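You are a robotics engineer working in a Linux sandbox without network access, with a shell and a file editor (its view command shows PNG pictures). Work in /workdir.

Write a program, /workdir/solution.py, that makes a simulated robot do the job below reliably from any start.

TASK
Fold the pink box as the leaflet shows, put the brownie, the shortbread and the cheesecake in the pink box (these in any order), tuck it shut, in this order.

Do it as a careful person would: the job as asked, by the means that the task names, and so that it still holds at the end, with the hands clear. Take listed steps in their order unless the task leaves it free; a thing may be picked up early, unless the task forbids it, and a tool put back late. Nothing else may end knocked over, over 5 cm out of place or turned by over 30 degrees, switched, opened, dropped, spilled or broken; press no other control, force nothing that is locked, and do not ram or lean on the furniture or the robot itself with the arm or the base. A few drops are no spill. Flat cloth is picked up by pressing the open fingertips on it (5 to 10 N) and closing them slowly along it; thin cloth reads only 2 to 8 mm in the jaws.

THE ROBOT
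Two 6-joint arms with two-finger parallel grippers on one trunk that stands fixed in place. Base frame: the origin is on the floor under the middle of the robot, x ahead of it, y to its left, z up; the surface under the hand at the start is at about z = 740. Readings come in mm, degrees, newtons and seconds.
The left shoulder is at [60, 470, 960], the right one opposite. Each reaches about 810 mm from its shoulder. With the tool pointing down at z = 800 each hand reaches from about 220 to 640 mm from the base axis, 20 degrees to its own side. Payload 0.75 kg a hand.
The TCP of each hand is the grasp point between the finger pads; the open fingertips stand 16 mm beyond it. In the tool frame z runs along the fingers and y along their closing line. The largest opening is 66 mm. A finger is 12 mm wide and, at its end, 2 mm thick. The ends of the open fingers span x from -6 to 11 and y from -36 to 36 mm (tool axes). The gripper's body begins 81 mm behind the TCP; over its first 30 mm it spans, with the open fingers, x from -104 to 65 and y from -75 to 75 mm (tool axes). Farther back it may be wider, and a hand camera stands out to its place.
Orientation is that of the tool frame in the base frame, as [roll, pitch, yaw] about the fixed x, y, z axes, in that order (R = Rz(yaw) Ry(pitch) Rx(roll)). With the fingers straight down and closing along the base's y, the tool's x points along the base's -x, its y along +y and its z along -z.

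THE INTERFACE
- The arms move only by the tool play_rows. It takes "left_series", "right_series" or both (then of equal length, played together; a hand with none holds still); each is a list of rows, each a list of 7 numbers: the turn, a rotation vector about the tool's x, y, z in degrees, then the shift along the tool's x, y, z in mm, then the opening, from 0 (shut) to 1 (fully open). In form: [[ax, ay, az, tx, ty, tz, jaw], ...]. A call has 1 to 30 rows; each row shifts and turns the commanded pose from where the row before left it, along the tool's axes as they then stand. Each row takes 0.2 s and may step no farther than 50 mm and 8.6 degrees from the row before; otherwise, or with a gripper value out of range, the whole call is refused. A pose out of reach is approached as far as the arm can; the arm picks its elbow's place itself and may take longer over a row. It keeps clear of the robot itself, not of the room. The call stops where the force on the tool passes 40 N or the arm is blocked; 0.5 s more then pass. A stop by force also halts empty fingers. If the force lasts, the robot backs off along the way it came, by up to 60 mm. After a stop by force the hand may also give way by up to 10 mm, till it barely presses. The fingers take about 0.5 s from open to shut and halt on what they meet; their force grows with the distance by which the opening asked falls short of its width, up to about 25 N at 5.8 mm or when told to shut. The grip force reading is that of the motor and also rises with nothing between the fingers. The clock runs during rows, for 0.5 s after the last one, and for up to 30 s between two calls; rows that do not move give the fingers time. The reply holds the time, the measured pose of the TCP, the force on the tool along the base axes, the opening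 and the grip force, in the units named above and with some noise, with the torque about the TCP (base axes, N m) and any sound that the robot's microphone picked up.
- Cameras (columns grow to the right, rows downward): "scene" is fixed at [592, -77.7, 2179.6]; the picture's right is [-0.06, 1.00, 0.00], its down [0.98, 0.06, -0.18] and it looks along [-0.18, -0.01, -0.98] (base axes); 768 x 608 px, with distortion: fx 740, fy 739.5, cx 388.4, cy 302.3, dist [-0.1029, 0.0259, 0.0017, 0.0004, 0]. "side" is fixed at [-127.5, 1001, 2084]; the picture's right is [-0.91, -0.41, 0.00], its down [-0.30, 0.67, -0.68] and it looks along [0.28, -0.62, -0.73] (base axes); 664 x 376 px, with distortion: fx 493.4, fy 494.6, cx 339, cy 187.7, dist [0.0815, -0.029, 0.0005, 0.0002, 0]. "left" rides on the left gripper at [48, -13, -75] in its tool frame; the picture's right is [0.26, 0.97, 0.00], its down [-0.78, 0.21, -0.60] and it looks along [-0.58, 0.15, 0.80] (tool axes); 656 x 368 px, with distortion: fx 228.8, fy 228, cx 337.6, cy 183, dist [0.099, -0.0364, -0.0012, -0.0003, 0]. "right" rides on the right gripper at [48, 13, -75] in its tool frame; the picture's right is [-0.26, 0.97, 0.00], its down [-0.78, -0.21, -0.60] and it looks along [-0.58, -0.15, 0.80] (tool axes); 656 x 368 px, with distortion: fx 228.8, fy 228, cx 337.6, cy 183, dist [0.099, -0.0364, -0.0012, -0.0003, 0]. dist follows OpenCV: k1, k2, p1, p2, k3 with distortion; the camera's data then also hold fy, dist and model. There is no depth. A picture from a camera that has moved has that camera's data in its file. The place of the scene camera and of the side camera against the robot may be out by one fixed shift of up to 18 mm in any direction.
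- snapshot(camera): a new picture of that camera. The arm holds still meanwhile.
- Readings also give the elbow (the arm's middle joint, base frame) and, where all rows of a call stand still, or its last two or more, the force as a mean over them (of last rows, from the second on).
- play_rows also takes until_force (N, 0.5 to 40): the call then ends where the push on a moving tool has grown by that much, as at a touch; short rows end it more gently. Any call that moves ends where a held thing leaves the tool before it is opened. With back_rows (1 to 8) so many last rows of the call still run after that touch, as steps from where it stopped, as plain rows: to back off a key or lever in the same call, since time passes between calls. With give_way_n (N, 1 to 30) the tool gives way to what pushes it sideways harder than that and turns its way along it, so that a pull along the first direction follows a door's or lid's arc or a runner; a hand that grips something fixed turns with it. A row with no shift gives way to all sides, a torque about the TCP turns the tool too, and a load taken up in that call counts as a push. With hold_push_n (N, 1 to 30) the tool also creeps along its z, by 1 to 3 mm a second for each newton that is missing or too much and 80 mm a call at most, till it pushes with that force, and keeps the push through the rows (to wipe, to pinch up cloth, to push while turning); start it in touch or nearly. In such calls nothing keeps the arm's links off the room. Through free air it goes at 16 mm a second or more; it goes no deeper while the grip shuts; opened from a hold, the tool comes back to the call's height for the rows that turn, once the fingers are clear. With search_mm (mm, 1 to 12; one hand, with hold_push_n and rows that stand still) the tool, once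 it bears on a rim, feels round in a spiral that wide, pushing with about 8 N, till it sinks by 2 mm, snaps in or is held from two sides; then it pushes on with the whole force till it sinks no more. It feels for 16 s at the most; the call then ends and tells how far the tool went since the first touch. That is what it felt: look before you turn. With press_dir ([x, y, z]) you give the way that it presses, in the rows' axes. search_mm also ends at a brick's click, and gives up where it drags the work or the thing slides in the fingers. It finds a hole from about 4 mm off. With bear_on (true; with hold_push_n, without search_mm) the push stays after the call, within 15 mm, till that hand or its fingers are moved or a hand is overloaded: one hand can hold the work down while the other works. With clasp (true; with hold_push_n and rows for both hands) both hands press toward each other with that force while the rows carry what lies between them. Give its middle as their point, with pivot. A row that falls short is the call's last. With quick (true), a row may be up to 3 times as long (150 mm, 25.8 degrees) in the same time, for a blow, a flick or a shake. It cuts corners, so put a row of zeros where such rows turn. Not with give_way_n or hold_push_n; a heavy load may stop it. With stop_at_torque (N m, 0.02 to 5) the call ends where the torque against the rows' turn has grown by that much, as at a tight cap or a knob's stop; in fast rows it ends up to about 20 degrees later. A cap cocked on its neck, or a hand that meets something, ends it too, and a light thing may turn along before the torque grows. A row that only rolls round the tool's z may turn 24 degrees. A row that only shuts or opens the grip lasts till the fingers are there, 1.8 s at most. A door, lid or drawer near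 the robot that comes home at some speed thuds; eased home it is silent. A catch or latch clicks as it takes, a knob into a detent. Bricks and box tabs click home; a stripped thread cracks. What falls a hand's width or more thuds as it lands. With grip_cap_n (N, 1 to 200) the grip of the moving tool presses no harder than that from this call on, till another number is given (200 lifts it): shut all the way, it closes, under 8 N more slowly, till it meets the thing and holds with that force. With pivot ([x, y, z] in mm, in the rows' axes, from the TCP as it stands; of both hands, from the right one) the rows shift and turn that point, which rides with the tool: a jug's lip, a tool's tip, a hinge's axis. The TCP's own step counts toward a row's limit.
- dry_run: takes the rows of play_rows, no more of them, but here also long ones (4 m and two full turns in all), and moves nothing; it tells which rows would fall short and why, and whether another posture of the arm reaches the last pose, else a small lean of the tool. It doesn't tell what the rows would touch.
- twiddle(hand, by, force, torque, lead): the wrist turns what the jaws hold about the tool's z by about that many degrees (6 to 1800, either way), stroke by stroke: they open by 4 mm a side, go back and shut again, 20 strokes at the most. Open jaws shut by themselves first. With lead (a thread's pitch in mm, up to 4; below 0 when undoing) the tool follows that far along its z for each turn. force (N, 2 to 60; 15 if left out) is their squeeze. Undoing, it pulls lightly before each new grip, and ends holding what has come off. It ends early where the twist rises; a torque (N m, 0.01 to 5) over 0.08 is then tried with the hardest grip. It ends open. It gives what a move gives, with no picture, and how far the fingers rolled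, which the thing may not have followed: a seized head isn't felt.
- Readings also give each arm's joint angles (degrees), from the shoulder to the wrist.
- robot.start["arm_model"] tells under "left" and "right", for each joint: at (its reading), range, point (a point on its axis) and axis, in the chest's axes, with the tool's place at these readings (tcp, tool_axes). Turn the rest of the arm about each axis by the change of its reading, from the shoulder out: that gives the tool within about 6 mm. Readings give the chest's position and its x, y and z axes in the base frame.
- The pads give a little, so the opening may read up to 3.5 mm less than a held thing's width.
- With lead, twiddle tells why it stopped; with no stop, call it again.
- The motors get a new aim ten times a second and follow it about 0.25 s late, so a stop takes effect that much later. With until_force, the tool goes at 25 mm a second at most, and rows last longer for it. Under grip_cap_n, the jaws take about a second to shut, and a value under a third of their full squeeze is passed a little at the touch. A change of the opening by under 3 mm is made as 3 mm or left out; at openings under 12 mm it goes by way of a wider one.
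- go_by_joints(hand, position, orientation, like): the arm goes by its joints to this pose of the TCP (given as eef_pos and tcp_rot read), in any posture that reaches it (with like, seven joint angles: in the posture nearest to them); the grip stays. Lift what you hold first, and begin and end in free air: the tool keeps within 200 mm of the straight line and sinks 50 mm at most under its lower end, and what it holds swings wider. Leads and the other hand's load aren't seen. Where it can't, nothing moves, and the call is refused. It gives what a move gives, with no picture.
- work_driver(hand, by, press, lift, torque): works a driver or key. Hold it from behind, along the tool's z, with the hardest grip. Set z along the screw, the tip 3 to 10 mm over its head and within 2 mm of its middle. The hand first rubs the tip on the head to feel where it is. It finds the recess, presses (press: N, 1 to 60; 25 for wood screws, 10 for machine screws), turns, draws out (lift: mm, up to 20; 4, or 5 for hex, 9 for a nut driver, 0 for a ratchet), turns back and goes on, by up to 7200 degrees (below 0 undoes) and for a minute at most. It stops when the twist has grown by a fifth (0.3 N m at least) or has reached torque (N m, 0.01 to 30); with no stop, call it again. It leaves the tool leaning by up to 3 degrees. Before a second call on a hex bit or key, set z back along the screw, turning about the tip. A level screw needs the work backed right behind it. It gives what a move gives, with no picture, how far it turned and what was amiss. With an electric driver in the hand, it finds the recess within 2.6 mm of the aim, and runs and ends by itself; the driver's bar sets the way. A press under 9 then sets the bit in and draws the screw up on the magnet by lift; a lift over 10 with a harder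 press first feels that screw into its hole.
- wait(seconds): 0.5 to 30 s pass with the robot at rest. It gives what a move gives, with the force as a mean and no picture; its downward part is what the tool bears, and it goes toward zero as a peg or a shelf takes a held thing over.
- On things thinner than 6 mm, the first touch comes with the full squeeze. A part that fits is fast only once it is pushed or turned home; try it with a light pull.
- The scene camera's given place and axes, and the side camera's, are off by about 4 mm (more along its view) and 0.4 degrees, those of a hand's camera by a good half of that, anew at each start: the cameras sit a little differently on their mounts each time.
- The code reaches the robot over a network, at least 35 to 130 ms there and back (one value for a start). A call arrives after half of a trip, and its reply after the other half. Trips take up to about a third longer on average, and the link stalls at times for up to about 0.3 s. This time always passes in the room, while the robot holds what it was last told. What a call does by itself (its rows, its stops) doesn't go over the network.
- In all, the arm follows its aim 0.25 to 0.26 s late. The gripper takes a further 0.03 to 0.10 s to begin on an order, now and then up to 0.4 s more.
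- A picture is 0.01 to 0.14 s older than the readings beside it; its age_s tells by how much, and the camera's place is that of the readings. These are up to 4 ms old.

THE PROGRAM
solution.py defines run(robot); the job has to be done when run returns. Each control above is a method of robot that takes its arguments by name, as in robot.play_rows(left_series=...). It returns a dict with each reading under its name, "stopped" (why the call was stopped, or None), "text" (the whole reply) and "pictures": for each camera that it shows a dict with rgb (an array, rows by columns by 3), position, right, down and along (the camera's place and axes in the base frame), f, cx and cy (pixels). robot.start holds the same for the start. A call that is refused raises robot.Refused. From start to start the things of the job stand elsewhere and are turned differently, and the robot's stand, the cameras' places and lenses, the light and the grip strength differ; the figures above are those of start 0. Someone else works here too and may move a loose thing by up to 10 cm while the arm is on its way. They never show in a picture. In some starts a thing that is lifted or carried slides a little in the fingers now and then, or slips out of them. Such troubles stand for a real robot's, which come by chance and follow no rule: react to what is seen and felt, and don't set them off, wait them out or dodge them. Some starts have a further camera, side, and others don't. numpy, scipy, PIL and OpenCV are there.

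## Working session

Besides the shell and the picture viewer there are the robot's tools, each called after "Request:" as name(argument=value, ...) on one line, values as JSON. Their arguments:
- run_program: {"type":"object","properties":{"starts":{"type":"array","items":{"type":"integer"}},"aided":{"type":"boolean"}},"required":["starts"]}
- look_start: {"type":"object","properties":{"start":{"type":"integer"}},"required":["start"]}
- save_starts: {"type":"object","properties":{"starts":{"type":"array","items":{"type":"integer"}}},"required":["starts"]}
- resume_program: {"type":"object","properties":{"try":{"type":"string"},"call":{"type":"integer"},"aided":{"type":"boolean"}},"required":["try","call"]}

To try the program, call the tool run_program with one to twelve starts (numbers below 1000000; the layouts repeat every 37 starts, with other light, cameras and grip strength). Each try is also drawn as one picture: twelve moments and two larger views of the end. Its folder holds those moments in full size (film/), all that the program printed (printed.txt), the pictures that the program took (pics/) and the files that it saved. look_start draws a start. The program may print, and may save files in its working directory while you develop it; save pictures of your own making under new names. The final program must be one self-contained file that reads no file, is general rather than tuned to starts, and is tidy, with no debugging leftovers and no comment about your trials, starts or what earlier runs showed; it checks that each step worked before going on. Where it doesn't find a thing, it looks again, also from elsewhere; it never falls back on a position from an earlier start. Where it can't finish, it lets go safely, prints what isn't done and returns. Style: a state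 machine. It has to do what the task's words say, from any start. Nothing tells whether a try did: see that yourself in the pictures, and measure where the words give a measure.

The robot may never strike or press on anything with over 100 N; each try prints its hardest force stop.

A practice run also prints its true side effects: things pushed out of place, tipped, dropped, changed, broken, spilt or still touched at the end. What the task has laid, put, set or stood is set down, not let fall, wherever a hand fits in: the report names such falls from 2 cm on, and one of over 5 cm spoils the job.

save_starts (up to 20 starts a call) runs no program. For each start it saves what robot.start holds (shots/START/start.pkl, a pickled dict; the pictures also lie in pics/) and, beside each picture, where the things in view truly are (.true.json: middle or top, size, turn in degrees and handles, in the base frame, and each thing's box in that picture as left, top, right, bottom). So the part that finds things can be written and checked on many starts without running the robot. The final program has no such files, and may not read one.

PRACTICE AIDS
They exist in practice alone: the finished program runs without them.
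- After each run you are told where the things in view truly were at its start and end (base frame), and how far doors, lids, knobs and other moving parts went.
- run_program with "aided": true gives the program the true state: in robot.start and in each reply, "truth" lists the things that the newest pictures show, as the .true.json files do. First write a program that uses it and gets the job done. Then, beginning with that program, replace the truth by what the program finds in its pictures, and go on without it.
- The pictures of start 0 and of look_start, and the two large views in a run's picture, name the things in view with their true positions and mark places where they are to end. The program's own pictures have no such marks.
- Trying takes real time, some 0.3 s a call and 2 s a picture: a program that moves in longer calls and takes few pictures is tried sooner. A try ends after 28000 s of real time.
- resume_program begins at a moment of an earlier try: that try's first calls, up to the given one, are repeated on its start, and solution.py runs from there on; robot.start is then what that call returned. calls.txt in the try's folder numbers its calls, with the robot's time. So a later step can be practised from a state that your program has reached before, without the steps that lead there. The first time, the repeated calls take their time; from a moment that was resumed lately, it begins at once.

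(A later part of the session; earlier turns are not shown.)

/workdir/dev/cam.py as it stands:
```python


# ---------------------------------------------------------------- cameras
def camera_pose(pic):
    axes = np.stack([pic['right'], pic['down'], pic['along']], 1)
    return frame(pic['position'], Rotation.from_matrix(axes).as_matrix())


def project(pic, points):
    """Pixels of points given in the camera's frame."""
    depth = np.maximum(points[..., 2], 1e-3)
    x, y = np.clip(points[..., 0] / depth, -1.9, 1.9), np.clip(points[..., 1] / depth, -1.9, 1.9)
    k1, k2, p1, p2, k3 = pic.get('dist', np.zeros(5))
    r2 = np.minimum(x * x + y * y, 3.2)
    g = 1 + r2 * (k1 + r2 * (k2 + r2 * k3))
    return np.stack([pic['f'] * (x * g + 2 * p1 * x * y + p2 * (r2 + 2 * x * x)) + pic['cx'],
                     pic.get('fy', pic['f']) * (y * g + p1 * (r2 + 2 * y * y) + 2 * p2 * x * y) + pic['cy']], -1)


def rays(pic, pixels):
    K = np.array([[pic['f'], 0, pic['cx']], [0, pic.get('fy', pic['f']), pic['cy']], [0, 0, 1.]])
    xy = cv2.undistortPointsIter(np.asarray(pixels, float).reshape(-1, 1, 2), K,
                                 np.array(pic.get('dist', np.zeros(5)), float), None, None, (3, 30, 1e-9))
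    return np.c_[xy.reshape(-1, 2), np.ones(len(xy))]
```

```bash
cd /workdir; cat src/g_strokes.py
```

```text
# ------------------------------------------------------------------------------------------------ the strokes
HINGE = np.array([0, CARD / 2])
FIRM = 200                                      # a grip without a cap


def sprung(angle):
    """Where a crease comes to rest after it was held at this angle."""
    return .62 * angle - 4


def chain(*links):
    """The point that lies at the end of these (length, angle) links from a crease."""
    return HINGE + sum(polar(*link) for link in links)


def outer_face(angle):
    return polar(CARD / 2, angle - 90)


class Section:
    """Hand poses in an upright plane across a panel's crease, with the jaws closing in that plane.

    Points and forces are (outward, up) from the foot of the crease. `side` picks the way that the camera faces,
    and the fingers point `lean` degrees that way."""

    def __init__(self, name, along, side, lean=0.):
        panel = PANELS[name]
        self.origin = panel.pivot * (1, 1, 0) + along * abs(panel.out[[1, 0, 2]])
        self.out, self.side, self.lean = panel.out, side, lean

    def at(self, point, tilt, gap, finger=0., force=(0, 0)):
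        """The hand's top leans outward by `tilt`. The fingertip at `point` is `finger` outward of the middle."""
        pose = hand(self.origin + point[0] * self.out + point[1] * Z, heading(-self.out) - 90 * self.side,
                    self.lean, tilt * self.side, -finger * self.side)
        return Point(pose, gap, force[0] * self.out + force[1] * Z)

    def outer(self, point, tilt, gap, force=(0, 0)):
        return self.at(point, tilt, gap, gap / 2, force)

    def inner(self, point, tilt, gap, force=(0, 0)):
        return self.at(point, tilt, gap, -gap / 2, force)


def across_card(angles, name, spot, down, flip, slant):
    """Hand pose with the fingertips on both faces of a panel, at `spot` of the blank and pointing along `down`."""
    z, y = Rz(slant) @ np.r_[down, 0.], flip * Z
    return unfolded(angles)[name] @ frame((*spot, CARD / 2), np.stack([np.cross(y, z), y, z], 1)) @ frame(-4 * X)


def pinch(do, arm, at):
    """Pinches card. `at(lift, gap)` is the hand drawn back by `lift` from the pinch."""
    do.reach(arm, at(32, 30))
    do.move(arm, [at(0, 30), at(0, 0)], step=10, rest=2, grip=FIRM)
    if do.width(arm, CARD) < .8:
        raise Trouble('the %s hand missed the card' % arm.name)


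def let_go(do, arm, at):
    do.move(arm, [at(0, 0), at(0, 28), at(0, 28), at(0, 28), at(45, 28)], step=12)


def on_wall(do, name, along, side, lean):
    """A pinch from above on a standing wall."""
    cut, angle = Section(name, along, side, lean), do.angles[name]
    inset = (-3.3, 0) if name == 'front' else (0, 0)
    return lambda lift, gap: cut.at(chain((27 + lift, angle)) + inset, 90 - angle, gap)


def pin(do, arm, pose, gap, force):
    do.reach(arm, Point(raised(pose, 12), gap))
    do.move(arm, [raised(pose, 1), Point(pose, gap, -force * Z)], step=4)


def unpin(do, arm, pose):
    do.move(arm, [pose, raised(pose, 7), raised(pose, 14)], step=7)


def drag(do, spot, looks, lean, to):
    """Slides the blank under the open fingertips."""
    pose = hand((*spot, CARD), looks, lean)
    pin(do, do.right, pose, WIDE, 9)
    do.slide(do.right, to)
    unpin(do, do.right, pose)


def carry(do, name, along, side, lean, to):
    """Slides the box by one of its walls."""
    arm, at = do.left if name == 'front' else do.right, on_wall(do, name, along, side, lean)
    pinch(do, arm, at)
    do.slide(arm, to)
    let_go(do, arm, at)


def prise(do, name, along, side, lean):
    """Lifts a flat panel's edge: one finger pins the card behind the crease, the other bears on the cut edge,
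    and the hand rocks back over the first."""
    arm, cut = do.right, Section(name, along, side, lean)
    width = INNER if name == 'inner' else PANELS[name].width
    span, press, top = min(62, width + 9), 20, 44

    def pinning(tilt, gap, force=(0, 0), lift=0):
        return cut.at((width - span - 3, CARD + lift), tilt, gap, -span / 2, force)

    do.reach(arm, cut.outer((width + 8, 12), 6, span))
    do.move(arm, [cut.outer((width + 8, 1), 6, span), cut.outer((width + 8, 0), 6, span, (0, -3)),
                  cut.outer((width - 3, 0), 6, span, (-3, -3)), pinning(3.3, span, (-3, -6)),
                  pinning(3.3, span, (-3, -press))], step=4)
    do.move(arm, [pinning(tilt, 0, (-6, -press)) for tilt in [3.3] * 3 + list(sweep(3, -.75, .25))], grip=12)
    gap = max(0, do.width(arm, width) - 10)
    for tilt in sweep(-20, -top, 8):
        do.move(arm, [pinning(tilt, gap, (-6, -press))], turn=4, grip=12)
    do.wait(6)
    do.move(arm, [pinning(-top, gap, (0, -6)), pinning(-top, WIDE, (0, -3)), pinning(-top, WIDE, (0, -3)),
                  pinning(-top, WIDE, lift=6), pinning(-top / 2, WIDE, lift=50)], step=12)


def scoop(do, name, along, side, lean, top):
    """Slips a finger under a lifted edge, pinches the panel and bends it over to `top`."""
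    arm, cut, span = do.right, Section(name, along, side, lean), 44
    if name == 'inner':
        start, lag = max(10, sum(do.angles[part] for part in ('front', 'rim', 'inner'))), 5
    else:
        start = do.angles[name]
        lag = np.interp(start, (8, 14, 25), (25, 15, 0))          # a low panel stays slanted in the pinch
    entry = np.interp(start, (45, 75), (75, 85))

    def edge(angle):
        if name != 'inner':
            return chain((PANELS[name].width, angle))
        front = np.interp(angle, (start, top - lag), (0, 6))
        return chain((WALL, front), (RIM, (angle + front) / 2), (INNER, angle)) - (WALL + RIM, 0)

    lip = edge(start) + outer_face(start)
    depth = min(24, (lip[1] - min(2.5, lip[1] / 3)) / sin(entry))
    inside, z = lip - polar(depth, entry) + (-4, .5)
    graze = (0, -1.5 if z < 1 else 0)

    def under(out, gap, lift=0., force=(0, 0)):
        return cut.outer((out, z + lift), 90 - entry, gap, force)

    def holding(angle, gap=0, lift=0):
        return cut.at(edge(angle - lag) - polar(depth, angle) + (0, lift), 90 - angle, gap)

    do.reach(arm, under(lip[0] + 12, span, 12))
    do.move(arm, [under(lip[0] + 12, span, .5), under(lip[0] + 10, span, 0, graze), under(inside, span, 0, graze)],
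            step=4)
    do.move(arm, [under(inside, gap) for gap in sweep(span - 4, 20, 4)], step=10, grip=FIRM)
    do.move(arm, [Point(between(under(inside, 20).pose, holding(entry).pose, t), max(0, 20 - 30 * t))
                  for t in sweep(.125, 1, .125)], step=10, rest=2)
    if do.width(arm, CARD) < .8:
        raise Trouble('the %s slipped out of the pinch' % name)
    do.move(arm, [holding(angle) for angle in sweep(entry, top, 5)], step=10)
    do.wait(10)
    rest = sprung(top - lag) + lag - (8 if name == 'inner' else 0)
    do.move(arm, [holding(angle) for angle in sweep(top - 7, rest, 7)]
            + [holding(rest, 26), holding(rest, 26), holding(rest, 26, 45)], step=14)


def flatten(do, name, along, side, lean):
    """Lays a standing wing nearly flat on the lid, so that it springs back no farther than upright."""
    arm, cut, press = do.right, Section(name, along, side, lean), 20

    def pinning(tilt, gap, force=press, lift=0):
        return cut.inner((-49, CARD + lift), -tilt, gap, (0, -force))

    way = [pinning(*step) for step in ((12, 65), (20, 62), (26, 57), (30, 48), (30, 40), (30, 32), (30, 25), (30, 22))]
    do.reach(arm, pinning(3, WIDE, 0, 14))
    do.move(arm, [pinning(3, WIDE, 0, 1), pinning(3, WIDE)], step=4, grip=FIRM)
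    do.move(arm, way, turn=3, rest=3)
    do.wait(10)
    do.move(arm, way[-2:1:-1] + [pinning(20, WIDE), pinning(12, WIDE, 0), pinning(12, WIDE, 0, 10),
                                 pinning(12, WIDE, 0, 55)], step=12)


def turn_ear(do, name, flip, slant, top):
    """Pinches an ear from above and swings it in to `top`."""
    u, v = PANELS[name].out[0], PANELS[PANELS[name].parent].out[1]

    def holding(angle, lift=0, gap=0):
        spot = (u * 137, v * (123 + lift))
        return Point(across_card({**do.angles, name: angle}, name, spot, (0, -v), flip, slant), gap)

    pinch(do, do.right, partial(holding, do.angles[name]))
    do.move(do.right, [holding(angle) for angle in sweep(do.angles[name], top, 6)], step=12)
    do.wait(10)
    do.move(do.right, [holding(angle) for angle in sweep(top - 7, sprung(top), 7)], step=14)
    let_go(do, do.right, partial(holding, sprung(top)))


def steadied(do, stroke, along):
    """Does a stroke with the right hand while the left one holds the front wall."""
    at = on_wall(do, 'front', along, -1, 10)
    pinch(do, do.left, at)
    stroke(do)
    let_go(do, do.left, at)


def lift_front(do):
    """Lifts the front wall off the table by the standing inner wall."""
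    cut = Section('front', 68, -1, 8)
    start, bend, top, rest = do.angles['front'], do.angles['rim'] + do.angles['inner'], 50, 23

    def holding(front, inner, lift=0, gap=0, force=(0, 0)):
        return cut.at(chain((WALL + RIM, front), (INNER - 22 + lift, inner)), 90 - inner, gap, 0, force)

    pinch(do, do.left, partial(holding, start, start + bend))
    do.move(do.left, [holding(front, np.interp(front, (start, top), (start + bend, 102)), force=polar(3, front + 90))
                      for front in sweep(start, top, 5)], step=10)
    do.wait(4)
    let_go(do, do.left, partial(holding, rest, rest + bend))
    return rest


def lock_front(do):
    """Raises the front wall, rolls the inner wall over it and presses the tabs into their slots."""
    left, right, cut = do.left, do.right, Section('front', 68, -1, 10)

    def under(front, force=0):
        return cut.outer(chain((46, front)) + outer_face(front), 38, WIDE, polar(force, front + 90))

    def astride(inner, outer, force=(0, 0)):
        across = np.subtract(outer, inner)
        return cut.outer(outer, -heading(across), norm(across), force)

    def squeezing(gap, lift=0):
        return Section('front', 66, -1, 24).at((-3.1, 28 + lift), 0, gap)

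    def on_rim(z, force=0, u=105):
        return Point(hand((u, -45, z), 270, 0, 54), 0, -force * Z)

    base = hand((-39, -30, CARD), -6, 24)
    pin(do, right, base, 33, 20)
    if do.angles['front'] < 60:
        front = do.angles['front'] if do.angles['front'] > 18 else lift_front(do)
        beside = polar(58, front) + (12, -16)
        beside[1] = max(1, beside[1])
        do.reach(left, cut.outer(beside + (15, 15), 38, WIDE))
        do.move(left, [cut.outer(beside + (6, 0), 38, WIDE), under(front - 8)]
                + [under(angle, 3) for angle in sweep(front - 3, 89, 4)], step=8)
    else:
        do.reach(left, cut.outer((14, 56), 38, WIDE))
        do.move(left, [cut.outer((10, 46), 38, WIDE), under(89, 3)], step=6)
    do.move(left, [astride((-32.6, 78), (.9, 48), (-3, 0))], step=8, rest=2)
    do.move(left, [astride((-34.6, 58), (.9, 44), (-3, -3))], step=5, turn=3)
    do.move(left, [astride((-32.6, 40), (1.4, 38), (-2, -6))], step=4, turn=3)
    do.move(left, [astride((-25, 28), (1.9, 28), (-1, -6))], step=2, rest=3)
    do.wait(5)
    do.move(left, [cut.at((-3.1, 30), 0, 0, 0, (0, -4))], step=3, rest=6)
    for _ in range(5):
        if do.width(left, 8) > 8.4:
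            do.wait(4)
    if not 5 < do.width(left, 8) < 12:
        do.move(left, [cut.at((-3.1, 30), 0, WIDE), cut.at((-20, 100), 20, WIDE)], step=8, rest=2)
        raise Trouble('the inner wall did not roll over')
    do.move(left, [cut.at((-3.1, 30), 0, 18), squeezing(18), squeezing(0)], turn=3, rest=10)
    unpin(do, right, base)
    do.move(right, [raised(base, 95)])
    do.reach(right, on_rim(105, u=20))
    do.move(right, [on_rim(80, u=90)])
    do.reach(right, on_rim(70))
    do.move(right, [on_rim(60), on_rim(57, 10)], step=3, rest=3)
    clicks = do.clicks
    for _ in range(4):
        if do.clicks < clicks + 2:
            do.move(right, [on_rim(52, 28)], step=3, rest=4)
            for grip in (FIRM, 12, 8, 5, 3):                      # the lighter the pinch, the farther the wall sinks
                do.move(left, [squeezing(0)], rest=15, grip=grip)
            do.move(right, [on_rim(51, 33)], step=3, rest=8)
    do.move(left, [squeezing(WIDE)], rest=3)
    if do.clicks < clicks + 2:
        do.wait(6)
    do.move(left, [squeezing(WIDE, 60)], step=12)
    do.move(right, [on_rim(54), on_rim(62), on_rim(80)], step=4)


def lid_point(back, lid, along=LID):
    """A point of the lid's outer face, in a section across the back wall's crease."""
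    return chain((WALL, back), (along, back + lid)) + outer_face(back + lid)


def lift_lid(do):
    """Lifts the flat lid by a wing, so that a finger can get under it."""
    def holding(back, lift=0, gap=0, force=0):
        pose = across_card({**do.angles, 'back': back, 'lid': 0}, 'near wing', (-250, 108 + lift), (0, -1), -1, 22)
        return Point(pose, gap, force * np.array([sin(back) - 2 * cos(back), 0, 2 * sin(back) + cos(back)]))

    pinch(do, do.right, partial(holding, do.angles['back'] + .8 * do.angles['lid']))
    do.move(do.right, [holding(back, force=1) for back in sweep(do.angles['back'], 45, 3)], step=14)
    do.wait(8)
    do.move(do.right, [holding(back) for back in sweep(45, 14, 4)], step=14)
    let_go(do, do.right, partial(holding, 14))


def raise_back(do):
    """Pushes the lid and the back wall up from below, a little past upright."""
    cut, start = Section('back', 0, 1, -8), do.angles['back'] + .8 * do.angles['lid']

    def under(back, away=(0, 0)):
        out, up = lid_point(back, 0) - polar(20, max(45, back))
        return cut.outer(np.add((out, max(4, up)), away), 45, WIDE)

    do.reach(do.right, under(start, (46, 8)))
    do.move(do.right, [under(start, (40, 0)), under(start)], step=10)
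    do.move(do.right, [under(back) for back in sweep(start, 96, 3)], step=14)
    do.wait(10)
    do.move(do.right, [under(back) for back in sweep(92, 36, 4)] + [under(36, (50, -15))], step=14)


def front_stick(point, force=(0, 0), tilt=45):
    """The shut left hand, reaching in over the front wall."""
    return Section('front', 0, -1, 10).at(point, tilt, 0, 2, force)


def brace_front(do):
    do.reach(do.left, front_stick((12, 30)))
    do.move(do.left, [front_stick((3.4, 28))], step=4)


def unbrace_front(do):
    do.move(do.left, [front_stick((14, 32)), front_stick((68, 70))], step=10)


def bend_lid(do):
    """Brings the lid nearly down once, so that it stays bent over."""
    cut, start = Section('back', 0, 1, -8), do.angles['back'] + .8 * do.angles['lid']

    def behind(back, lid, away=(0, 0)):
        tilt = np.interp(lid, (40, 80), (46, 40))
        return cut.at(lid_point(back, lid) - polar(25, max(116 - tilt, back + lid)) + away, tilt, 0, -2)

    brace_front(do)
    do.reach(do.right, behind(start, 0, (40, 0)))
    do.move(do.right, [behind(back, 0) for back in sweep(start - 2, 88, 3)], step=12)
    do.move(do.right, [behind(88, lid) for lid in sweep(0, 60, 2)], step=10)
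    unbrace_front(do)
    do.move(do.right, [behind(88, lid) for lid in sweep(60, 82, 2)], step=10)
    do.wait(10)
    do.move(do.right, [behind(88, lid) for lid in sweep(80, 0, 3)] + [behind(88, 0, (35, 10))], step=12)


def tuck(do):
    """The right hand sits astride the back corner and brings the lid down; the left one folds the flap inside."""
    left, right, cut = do.left, do.right, Section('back', 0, 1, -8)
    flap, top = do.angles['flap'], 112

    def astride(lid, away=(0, 0)):
        low, along = np.array([CARD / 2, 43.]), polar(1, 90 + lid)
        to_hinge = low - lid_point(90, lid, 0)
        high = (to_hinge @ along + np.sqrt((to_hinge @ along) ** 2 - to_hinge @ to_hinge + WIDE ** 2)) * along
        push = (-2 * (lid > 58), 0)
        return cut.outer(low + away, min(50, 180 - heading(high - to_hinge)), WIDE, push)

    def on_flap(lid, bend, away=(0, 0)):
        out, up = chain((WALL, 90), (LID, 90 + lid), (25, 90 + lid + bend)) + outer_face(90 + lid + bend)
        return front_stick(np.add((-out - 2 * 96.6, up), away), (-.06 * (bend - flap) * (not any(away)), 0))

    brace_front(do)
    do.reach(right, astride(0, (85, 0)))
    do.move(right, [astride(0, (30, 0))], step=8)
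    do.move(right, [astride(0)] + [astride(lid) for lid in sweep(44, 58, 2)], step=6)
    unbrace_front(do)
    do.move(right, [astride(lid) for lid in sweep(58, 71, 1)], step=6)
    do.move(left, [on_flap(71, flap, (45, 15))], step=20)
    do.move(left, [on_flap(71, flap, (10, 8))], step=10, rest=2)
    do.move(left, [on_flap(71, bend) for bend in sweep(flap, top, 5)], step=4, rest=2)
    for lids in (sweep(73, 77, 1), sweep(78, 82, 1)):
        do.together({left: [on_flap(lid, top) for lid in lids], right: [astride(lid) for lid in lids]}, step=10)
    do.move(left, [on_flap(82, top, away) for away in ((8, 0), (30, 10), (60, 50))], step=5)
    do.move(right, [astride(82, away)._replace(force=(0, 0, 0)) for away in ((10, 15), (40, 70))], step=8)


def press_lid(do):
    """Presses the lid down level with the rim."""
    def at(z):
        return front_stick((-25, z), tilt=20)

    do.reach(do.left, at(90))
    do.move(do.left, [at(70), at(51)], step=4, rest=10)
    do.move(do.left, [at(60), at(95)], step=6)


def cake_grasps(name):
    """Ways to take a cake, as (awkwardness, hand pose in the cake's frame, opening), the plainest first."""
    length, width, _ = CAKES[name]
    choices = product(range(0, 360, 90 if length == width else 180), (0, 10, -10, 20, -20, 30, -30),
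                      (0, 15, 30, 40, 46, -15, -30, -38), (0, 8, -8, 15, -15), (0, 10, -10, 18, -18))
    ranked = sorted((max(lean, -1.3 * lean) + 2 * abs(skew) + 4 * abs(roll) + 1.5 * abs(along),
                     turn, skew, lean, roll, along) for turn, skew, lean, roll, along in choices)
    own = shell(cake_block(name), 5)
    for awkwardness, turn, skew, lean, roll, along in ranked:
        gap = WIDE if skew or roll else min(WIDE, width + 16)
        tip = Rz(turn) @ (along * X + 10 * sin(lean) * Rz(skew) @ X) + max(4, 1 + gap / 2 * abs(sin(roll))) * Z
        pose = hand(tip, turn + skew, lean, roll)
        if hand_points(pose, gap)[:len(BODY_POINTS), 2].min() > 8 and all(
                off_hand(own, raised(pose, lift), gap) > 3 for lift in (0, 10, 20) if skew or roll):
            yield awkwardness, pose, gap


def move_cake(do, arm, name, grasp, gap, to):
    """Takes a cake in a light grip, carries it low and sets it down at `to`."""
    width, goal = CAKES[name][1], inv(do.place) @ to @ grasp
    squeeze = width - SQUEEZE
    do.reach(arm, Point(raised(grasp, 34), gap))
    do.move(arm, [grasp], step=8, rest=1)
    do.move(arm, [Point(grasp, squeeze)], rest=10, grip=SOFT)
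    held = do.width(arm, width)
    print('   grip', name, held) if isinstance(do, Performance) else None
    try:
        do.convey(arm, grasp, goal)
        do.move(arm, [raised(goal, 8), raised(goal, .5)], step=6, rest=2)
    except Trouble:
        do.convey(arm, inv(do.place) @ arm.goal, grasp)
        do.move(arm, [grasp, Point(grasp, gap), raised(grasp, 60)], step=8)
        raise
    print('   still', name, do.width(arm, width)) if isinstance(do, Performance) else None
    do.move(arm, [Point(raised(goal, .5), width + 8)], rest=3)
    do.move(arm, [raised(goal, 25), raised(goal, 75)], step=14)


SOFT, SQUEEZE = 3, 7
```

```bash
cd /workdir; cat src/h_job.py dev/hooks.py dev/tmpflat.py
```

```text
# ------------------------------------------------------------------------------------------------ the job
# Where the arms work best on each part: the middle of the base (x, y), and where and how the hand meets the crease.
Fold = namedtuple('Fold', 'station along side goal top')
FOLDS = {'far side': Fold((370, -200), -55, 1, 79, 140), 'near side': Fold((445, -150), -55, -1, 79, 140),
         'inner': Fold((375, -245), 0, -1, 60, 140), 'far wing': Fold((385, -40), -245, 1, 87, 138),
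         'flap': Fold((385, -40), 0, 1, 53, 110), 'near wing': Fold((435, -5), -240, -1, 87, 138)}
EAR_STATION, LOCK_STATION, LID_STATION, FILL_STATION = (380, -225), (385, -90), (400, -15), (370, 20)
KEEP_CLEAR = 190                                # cakes must lie beyond this y while the box is folded
SHELF = {'cheesecake': (33, -39), 'shortbread': (33, 39), 'brownie': (-30, 8)}         # their places in the box
ENOUGH, AMPLE = 5, 16                           # margins of a rehearsal


class Job:
    """The state machine. A state's method returns True when its step is seen to be done; otherwise it has made one
    stroke toward that and is entered again."""

    def __init__(self, robot):
        self.rig, self.room = Rig(robot), Room()
        self.left, self.right = self.rig.arms
        self.eyes = Eyes(self.rig, self.room)
        self.visits, self.strokes = Counter(), Counter()
        ears = ['far back ear', 'near back ear', 'near front ear', 'far front ear']
        self.states = {
            'survey the table': self.eyes.survey,
            'calibrate the arms': self.eyes.calibrate,
            'set the cakes aside': self.set_cakes_aside,
            **{'raise the ' + name: partial(self.raise_panel, name) for name in ('far side', 'near side')},
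            **{'turn in the ' + name: partial(self.turn_in, name) for name in ears},
            'raise the inner wall': partial(self.raise_panel, 'inner'),
            'lock the front wall': self.lock,
            **{'raise the ' + name: partial(self.raise_panel, name) for name in ('far wing', 'flap', 'near wing')},
            **{'square the ' + name: partial(self.square, name) for name in ears[1::-1]},
            'raise the back wall': self.raise_back,
            **{'put in the ' + name: partial(self.put_in, name) for name in CAKES},
            'tuck the box shut': self.shut}
        self.state = next(iter(self.states))

    def run(self):
        names = list(self.states)
        while self.state and self.visits[self.state] < 16:
            self.visits[self.state] += 1
            try:
                if self.states[self.state]():
                    print('Done:', self.state)
                    self.state = dict(zip(names, names[1:])).get(self.state)
            except (Trouble, self.rig.robot.Refused) as trouble:
                print('Trouble (%s): %s' % (self.state, trouble))
                self.recover()
        self.recover(park=True)
        if self.state:
            print('Not done:', ', '.join(names[names.index(self.state):]))

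    def recover(self, park=False):
        """Each hand lets go and draws back into free air."""
        for arm in self.rig.arms:
            try:
                if clearance(self.room, obstacles(self.rig, self.room, arm), arm.pose, arm.width) < 30:
                    gap, back = min(WIDE, arm.width + 22) if arm.width > .8 else 0, arm.pose @ frame(-45 * Z)
                    self.rig.move({arm: [Point(arm.pose, gap)]}, step=8, rest=3, grip=FIRM)
                    self.rig.move({arm: [back, raised(back, 25)]}, step=10, rest=2)
                    arm.resume()
                if park:
                    self.eyes.park(arm)
            except (Trouble, self.rig.robot.Refused) as trouble:
                print('Trouble in drawing back: %s' % trouble)

    # -------------------------------------------------------------------------------------------- choosing strokes
    def rehearse(self, stroke, place, cake=None):
        rehearsal = Rehearsal(self.rig, self.room, place, cake)
        stroke(rehearsal)
        return rehearsal

    def choose(self, strokes, place):
        """The first of these strokes that has ample room with the box at `place`, or else the one with most."""
        own = 4 + self.room.off_leaflet(apply(place, card_points(self.room.angles)))
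        best = (-np.inf, None)
        for stroke in strokes:
            best = max(best, (self.rehearse(stroke, place).margin, stroke), key=lambda choice: choice[0])
            if best[0] >= AMPLE:
                break
        return min(best[0], own), best[1]

    def perform(self, stroke, place, cake=None):
        first = self.rehearse(stroke, place, cake).arms[0]
        self.eyes.park(self.left if first is self.right else self.right)
        stroke(Performance(self.rig, self.room, place))

    def stationed(self, strokes, station):
        """The stroke to make if the box stands well for it; otherwise the box is moved and None is returned."""
        margin, stroke = self.choose(strokes, self.room.box)
        astray = place_of(self.room.box) - (*station, 90)
        if margin >= ENOUGH and norm(astray[:2]) < 35 and abs(wrap(astray[2])) < 8:
            return stroke
        best = (-np.inf, None)
        for shift in sorted(product(range(-60, 61, 12), repeat=2), key=norm):
            place = on_table(*np.add(station, shift), 90)
            if AMPLE - norm(shift) / 8 > best[0]:
                best = max(best, (min(AMPLE, self.choose(strokes, place)[0]) - norm(shift) / 8, place),
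                           key=lambda choice: choice[0])
        astray = place_of(inv(best[1]) @ self.room.box)
        if abs(astray[2]) < 8 and norm(astray[:2]) < (25 if margin >= ENOUGH else 7) and margin > -3:
            return stroke
        self.move_box(best[1])
        return None

    def move_box(self, to):
        angles, ways = self.room.angles, []
        if angles['front'] > 80:
            ways += [partial(carry, name='front', along=0, side=-1, lean=lean, to=to) for lean in (10, 25)]
        for name, side in (('near side', -1), ('far side', 1)):
            if angles[name] > 60:
                ways += [partial(carry, name=name, along=along, side=side, lean=lean, to=to) for lean in (0, 12, 25)
                         for along in ((-40, -65, 0) if angles['back'] < 15 else (30,))]
        if angles['back'] < 15:
            ways = ways[2:] + ways[:2] if angles['front'] > 80 else ways
            ways += [partial(drag, spot=spot, looks=looks, lean=lean, to=to)
                     for lean, looks in ((0, -90), (20, -30), (35, -45)) for spot in ((-50, -15), (-50, 25))]
        margin, stroke = self.choose(ways, self.room.box)
        if margin < -3:
            raise Trouble('the box cannot be moved')
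        self.perform(stroke, self.room.box)

    def work(self, strokes, station, expect):
        """Makes one of the strokes, or first moves the box. `expect` holds the angles that it should leave."""
        stroke = self.stationed(strokes, station)
        if stroke:
            self.strokes[self.state] += 1
            self.eyes.touched = dict(expect)
            self.perform(stroke, self.room.box)
            self.room.angles.update(expect)

    def reached(self, angle, goal, usual):
        """A crease that stays short of its goal after the usual number of strokes is let off a little."""
        return angle >= goal - 2 * max(0, self.strokes[self.state] + 1 - usual)

    # -------------------------------------------------------------------------------------------- folding
    def raise_panel(self, name):
        fold = FOLDS[name]
        self.eyes.look(self.right, name, fold.along)
        angle = self.room.angles[name] + (self.room.angles['rim'] if name == 'inner' else 0)
        if angle > 45 and self.reached(angle, fold.goal, 4):
            return True
        where = dict(name=name, along=fold.along, side=fold.side)
        if angle < 10:
            strokes, expect = partial(prise, **where), {name: 22}
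        elif 'wing' in name and angle > 55:
            strokes, expect = partial(flatten, **where), {name: 90}
        else:
            strokes = partial(scoop, top=fold.top, **where)
            expect = {'inner': 60, 'rim': 14} if name == 'inner' else {name: sprung(fold.top) - 2}
        self.work([partial(strokes, lean=lean) for lean in (0, 8, 16)], fold.station, expect)

    @staticmethod
    def ear_strokes(name, top):
        return [partial(turn_ear, name=name, flip=flip, slant=slant, top=top)
                for slant in (0, 8, -8, 16, -16) for flip in (1, -1)]

    def turn_in(self, name):
        self.eyes.look(self.right, name)
        if self.reached(self.room.angles[name], 72, 2):
            return True
        self.work(self.ear_strokes(name, 143), EAR_STATION, {name: 80})

    def square(self, name):
        """The back wall closes over the back ears only if they stand square."""
        self.eyes.look(self.right, name)
        if self.reached(self.room.angles[name], 86.5, 2):
            return True
        self.work([partial(steadied, stroke=stroke, along=-45 if 'near' in name else 25)
                   for stroke in self.ear_strokes(name, 154)], LID_STATION, {name: 90})

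    def lock(self):
        self.eyes.look(self.left if self.room.box[1, 3] > LOCK_STATION[1] - 50 else self.right, 'front')
        angles = self.room.angles
        if angles['front'] > 84 and angles['rim'] + angles['inner'] > 168:
            return True
        self.work([lock_front], LOCK_STATION, {'front': 90, 'rim': 80, 'inner': 99, 'near side': 88, 'far side': 88,
                                               'near front ear': 90, 'far front ear': 90})

    def raise_back(self):
        self.eyes.look(self.right, 'lid')
        back, lid = self.room.angles['back'], self.room.angles['lid']
        if back + lid > 24:
            return True
        if lid_point(back, lid)[1] < 11:
            stroke, expect = lift_lid, {'back': 8, 'lid': -2}
        else:
            stroke, expect = raise_back, {'back': 35, 'lid': -1}
        self.work([partial(steadied, stroke=stroke, along=0)], LID_STATION, expect)

    # -------------------------------------------------------------------------------------------- the cakes
    def cake_strokes(self, name, arm, places, most=np.inf):
        """Yields (awkwardness, stroke) for each way to take a cake to the first of `places(grasp)` that has room."""
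        cake = self.room.cakes[name]
        for awkwardness, grasp, gap in cake_grasps(name):
            if awkwardness > most:
                return
            stroke = partial(move_cake, arm=arm, name=name, grasp=grasp, gap=gap)
            if arm.room(cake @ grasp) > 1 and self.rehearse(partial(stroke, to=cake), cake, name).margin > 4:
                for to in places:
                    if self.rehearse(partial(stroke, to=to), cake, name).margin > 4:
                        yield awkwardness, partial(stroke, to=to)
                        break

    def handy(self, name):
        return any(self.cake_strokes(name, self.left, [self.room.cakes[name]], most=15))

    def set_aside(self, name):
        """The stroke that takes a cake to free table near the left arm, and its awkwardness."""
        cake, others = self.room.cakes[name], np.vstack([self.room.cake_points(but=name), self.eyes.blank_points()])
        for arm, ys in ((self.left, range(KEEP_CLEAR + 20, 400, 20)), (self.right, range(-60, 60, 20))):
            spots = [np.array([x, y, TABLE]) for x, y in product(range(340, 560, 20), ys)]
            spots = [spot for spot in spots if norm((others - spot)[:, :2], axis=1).min() > 72]
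            near = cake[:3, 3] if arm is self.left else self.left.shoulder
            spots.sort(key=lambda spot: norm(spot - near) + 1500 * self.eyes.cluttered(spot))
            places = [frame(spot, Rz(heading(spot - arm.shoulder) - heading(cake[:3, 3] - arm.shoulder)) @ cake[:3, :3])
                      for spot in spots[:25]]
            for awkwardness, stroke in self.cake_strokes(name, arm, places):
                return awkwardness + 200 * (arm is self.right), stroke
        return np.inf, None

    def make_cake_stroke(self, name, stroke):
        if stroke is None:
            raise Trouble('the %s cannot be taken' % name)
        self.perform(stroke, self.room.cakes[name], name)
        self.room.cakes[name] = stroke.keywords['to']

    def set_cakes_aside(self):
        todo = [name for name, cake in self.room.cakes.items() if cake[1, 3] < KEEP_CLEAR or not self.handy(name)]
        if not todo:
            return True
        name = min(todo, key=lambda name: self.set_aside(name)[0])
        self.eyes.look_at_cake(name)
        self.make_cake_stroke(name, self.set_aside(name)[1])
        self.eyes.look_at_cake(name, close=False)

    def inside(self, name):
        return abs(apply(inv(self.room.box) @ self.room.cakes[name], shell(cake_block(name), 100))[:, :2]).max() < 82

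    def put_in(self, name):
        self.eyes.look(self.left, 'base')
        if not self.stationed([partial(brace_front)], FILL_STATION):
            return False
        self.eyes.look_at_cake(name, close=not self.inside(name))
        if self.inside(name):
            return True
        places = [self.room.box @ frame((*SHELF[name], CARD), Rz(turn))
                  for turn in (range(0, 360, 90) if name == 'brownie' else (90, 270))]
        stroke = next(self.cake_strokes(name, self.left, places, most=30), None) or self.set_aside(name)
        self.make_cake_stroke(name, stroke[1])

    # -------------------------------------------------------------------------------------------- closing
    def shut(self):
        self.eyes.look(self.left, 'flap')
        angles = self.room.angles
        down = angles['back'] + angles['lid']
        if down > 177 or (down > 172 and self.strokes[self.state] > 3):
            return True
        if down > 166:
            self.work([press_lid], FILL_STATION, {'back': 89, 'lid': 91, 'flap': 87})
        elif down > 80:
            self.work([tuck], np.add(FILL_STATION, (0, 25)), {'back': 87, 'lid': 86, 'flap': 90})
        else:
            self.work([bend_lid], FILL_STATION, {'back': 53, 'lid': 47})


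def run(robot):
    Job(robot).run()


# ==== development hooks
import pickle, os, time, sys, gzip, traceback
_print = print; LINES = []
def print(*a, file=None, **k):
    import io; b = io.StringIO(); _print(*a, file=b, **k); LINES.append(b.getvalue())
    if MOCK or LINES[-1].startswith(('END', 'Not done', 'HALT')): _print(LINES[-1], end='')
    else: open('dbg.txt', 'a').write(LINES[-1])
MOCK = False
np.set_printoptions(precision=1, suppress=True, linewidth=220)
TN = {'far side': 'left side', 'near side': 'right side', 'front': 'front wall', 'rim': 'wall top', 'inner': 'inner wall', 'back': 'back wall', 'lid': 'lid', 'flap': 'lid flap', 'far wing': 'left lid wing', 'near wing': 'right lid wing', 'far front ear': 'left front ear', 'far back ear': 'left back ear', 'near front ear': 'right front ear', 'near back ear': 'right back ear'}
SH = dict(zip(TN, 'FS NS FW RIM IW BW LID FL fw nw ffe fbe nfe nbe'.split()))
class Spy:
    def __init__(s, robot):
        s._r = robot; s.start = robot.start; s.Refused = robot.Refused; s.n = 0; s.truth = {}; s.fresh = {}; s.t = 0; s.log = []; s.dyn = []; s.rig = None; s.note(robot.start)
    def note(s, r):
        s.t = r.get('time_s', s.t)
        if r.get('truth'): s.fresh = {t['name']: t for t in r['truth']}; s.truth.update(s.fresh)
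    def __getattr__(s, name):
        f = getattr(s._r, name)
        def call(**kw):
            r = f(**kw); s.n += 1; s.note(r)
            extra = [l for l in r['text'].split('\n') if l and not l.startswith(('time_s', 'left_', 'right_', 'chest', 'left joints allow', 'right joints allow', 'taken', 'stops so far')) and 'left the tool' not in l]
            if extra: print('   !!', s.n, [e[:140] for e in extra])
            if name == 'snapshot': s.pic = r['pictures'][kw['camera']]
            elif s.rig: s.dyn.append(dict(n=s.n, t=s.t, truth=dict(s.fresh), arms={a.name: dict(goal=a.goal, force=a.aim.point.force, gap=a.aim.point.gap, motors=a.aim.motors, lead=a.aim.lead, bias=a.bias, offset=a.offset, pos=r[a.name+'_eef_pos'], rot=r[a.name+'_tcp_rot'], F=r[a.name+'_force'], w=r[a.name+'_grip_width'], gf=r[a.name+'_gripper_force']) for a in s.rig.arms}))
            return r
        return call
def true_state(T, angles, F=None):
    """T: all that was ever told; F: what the newest pictures show"""
    F = F if F and 'pink box' in F else T
    A = dict(angles); A.update({n: T['pink box '+t]['now'] for n, t in TN.items() if 'pink box '+t in T})
    b = F['pink box']; x0 = np.array([*b['centre'][:2], b['yaw']-90.])
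    if 'pink box back wall' not in F and 'pink box lid' in F and A['back'] > 3:
        p = apply(inv(on_table(*x0)), F['pink box lid']['pivot']); A['back'] = heading([-p[0]-96.6, p[2]-1.5])
    U = unfolded(A); M, P = [np.zeros(3)], [b['centre']]
    for n, t in TN.items():
        if 'pink box '+t in F and 'ear' not in n and 'wing' not in n and (PANELS[n].parent == 'base' or 'pink box '+TN[PANELS[n].parent] in F):
            M.append(apply(U[n], PANELS[n].pivot)); P.append(F['pink box '+t]['pivot'])
    M, P = np.array(M), np.array(P, float)
    x = least_squares(lambda x: np.r_[(apply(on_table(*x), M)-P)[:, :2].ravel(), x[2]-x0[2]], x0).x
    return on_table(*x), A
def show(A): return ' '.join('%s=%.0f' % (SH[n], a) for n, a in A.items() if abs(a) > .9)
def packed(pic): return {**pic, 'rgb': cv2.imencode('.png', pic['rgb'])[1]}
_view = Rig.view
def view(self, arm=None):
    v = _view(self, arm); v.record = dict(n=self.robot.n, pic=packed(self.robot.pic), pose=v.pose, arm=arm and arm.name, q=arm and arm.q); return v
Rig.view = view
_perform = Job.perform
def perform(self, stroke, place, cake=None):
    f = getattr(stroke, 'func', stroke); k = getattr(stroke, 'keywords', {}); spy = self.rig.robot
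    print('  >', spy.n, '%.0fs' % spy.t, f.__name__, *[getattr(getattr(v, 'func', v), '__name__', None) or getattr(v, 'name', None) or (place_of(v).round() if n == 'to' else v) for n, v in k.items() if n != 'grasp'], 'margin %.0f' % self.rehearse(stroke, place, cake).margin)
    _perform(self, stroke, place, cake)
Job.perform = perform
_calibrate = calibrate
def calibrate(arms, sightings, box):
    B = _calibrate(arms, sightings, box); job = JOB[0]; spy = job.rig.robot
    print('  cal', [sum(s[0].arm is a for s in sightings) for a in arms], *[a.offset for a in arms])
    spy.log.append(dict(kind='cal', views=[s[0].record for s in sightings], box0=box, box=B, truth=dict(spy.truth)))
    if spy.truth: job.delta = (B-true_state(spy.truth, job.room.angles, spy.fresh)[0])[:3, 3]; print('  delta', job.delta)
    return B
_look_at_cake = Eyes.look_at_cake
def look_at_cake(self, name, close=True):
    _look_at_cake(self, name, close); spy = self.rig.robot
    if name in spy.truth:
        t = spy.truth[name]; e = place_of(self.room.cakes[name])-[*(t['centre'][:2]+JOB[0].delta[:2]), t['yaw']]; e[2] = wrap(e[2], 90 if name == 'brownie' else 180)
        print('    cake', name, t['centre'], t['tilt'], 'err', e)
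Eyes.look_at_cake = look_at_cake
_find_cake = find_cake
def find_cake(view, name, centre, reach, *a, **k):
    c = _find_cake(view, name, centre, reach, *a, **k); spy = JOB[0].rig.robot
    if max(reach) > 50: spy.log.append(dict(kind='cake', views=[view.record], name=name, centre=centre, found=c, truth=dict(spy.truth), delta=JOB[0].delta))
    return c
JOB = []
def save(job, name):
    eyes = {k: v for k, v in job.eyes.__dict__.items() if k not in ('rig', 'room', 'table')}
    pickle.dump(dict(n=job.rig.robot.n, arms=[{**a.__dict__, 'aim': (a.aim.motors, tuple(a.aim.point), a.aim.lead)} for a in job.rig.arms], room=job.room.__dict__, eyes=eyes, table=job.eyes.table and {**job.eyes.table.record, 'pose': job.eyes.table.pose}, state=job.state, visits=job.visits, strokes=job.strokes, delta=job.delta, truth=job.rig.robot.truth), open(name, 'wb'))
def unpacked(record, arms=()):
    v = View({**record['pic'], 'rgb': cv2.imdecode(record['pic']['rgb'], 1)}, next((a for a in arms if a.name == record['arm']), None)); v.pose = record['pose']; v.q = record['q']; v.record = record; return v
def restore(job, path):
    d = pickle.load(open(path, 'rb')); spy = job.rig.robot; spy.n = d['n']; spy.truth = {**d['truth'], **spy.truth}
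    for a, s in zip(job.rig.arms, d['arms']): a.__dict__.update(s); a.aim = Aim(s['aim'][0], Point(*s['aim'][1]), s['aim'][2])
    job.room.__dict__.update(d['room']); job.eyes.__dict__.update(d['eyes']); job.eyes.table = unpacked(d['table']); job.state, job.visits, job.strokes, job.delta = d['state'], d['visits'], d['strokes'], d['delta']
class Halt(BaseException): pass
def run(robot):
    spy = Spy(robot)
    if RESUME: spy.start = {**spy.start, 'pictures': pickle.load(open('/workdir/shots/0/start.pkl', 'rb'))['pictures']}
    job = Job(spy); spy.rig = job.rig; JOB[:] = [job]; job.delta = np.zeros(3); t0 = time.time()
    if RESUME: restore(job, '/workdir/runs/'+RESUME)
    def hooked(name, f):
        def state():
            if name == UNTIL or job.visits[name] > VISITS: save(job, 'ck_end.pkl'); print('HALT call', spy.n); raise Halt
            job.visits[name] -= 1
            if job.eyes.table: save(job, 'ck_%d.pkl' % spy.n)
            job.visits[name] += 1
            return f()
        return state
    job.states = {n: hooked(n, f) for n, f in job.states.items()}
    try: globals().get('experiment', Job.run)(job)
    except Halt: pass
    except Exception: traceback.print_exc(file=sys.stdout)
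    finally:
        pickle.dump(spy.log, open('log.pkl', 'wb')); pickle.dump(spy.dyn, open('dyn.pkl', 'wb')); print('END', job.state, 'troubles', sum(l.startswith('Trouble') for l in LINES), 'visits', *job.visits.values(), 'calls', spy.n, 'sim %.0f real %.0f cpu %.0f' % (spy.t, time.time()-t0, time.process_time()))
def observe(self, views, name):
    spy = self.rig.robot; job = JOB[0]; room = self.room; rec = dict(kind='look', views=[v.record for v in views], name=name, box0=room.box, angles0=dict(room.angles), touched=dict(self.touched), delta=job.delta, state=job.state)
    if spy.truth:
        F = dict(spy.fresh); rec['scene'] = self.rig.view().record; T = dict(spy.truth); F.update(spy.fresh)
        B, A = true_state(T, room.angles, F); B = frame(job.delta*(1, 1, 0))@B; rec.update(box=B, angles=A, truth=T, fresh=list(F))
    spy.log.append(rec)
    if SEE:
        _observe(self, views, name); rec.update(box1=room.box, angles1=dict(room.angles))
    if spy.truth:
        err = '' if not SEE else 'ERR %s %s' % (place_of(inv(B)@room.box), show({n: room.angles[n]-a for n, a in A.items() if abs(room.angles[n]-a) > 2.5}))
        changed = {n: a for n, a in A.items() if abs(a-getattr(job, 'last', {}).get(n, 0)) > 1.5 or n == name}; job.last = A
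        print('    look', spy.n, name, place_of(B).round(), ' '.join('%s=%.0f' % (SH[n], a) for n, a in changed.items()), err)
        if SEE < 2: room.box = B; room.angles.update(A)
    else: print('    look', spy.n, name, place_of(room.box).round(), show(room.angles))
    self.touched = {}
_observe = getattr(Eyes, 'observe', None); Eyes.observe = observe
exec(open('/workdir/dev/cam.py').read()); _src = open('/workdir/dev/flat.py').read(); exec(_src[:_src.index('def calibrate')])
def sight_blank(view, box):
    pic = JOB[0].rig.robot.pic
    if type(JOB[0].rig.robot._r).__name__ == 'M': return (view, inv(view.pose)@box, np.eye(6)*.01)
    T, n, m, H = flat_fit(pic, inv(view.pose)@box)
    return (view, T, inv(H+1e-6*np.eye(6))) if n > 100 and m < .3 else None
```

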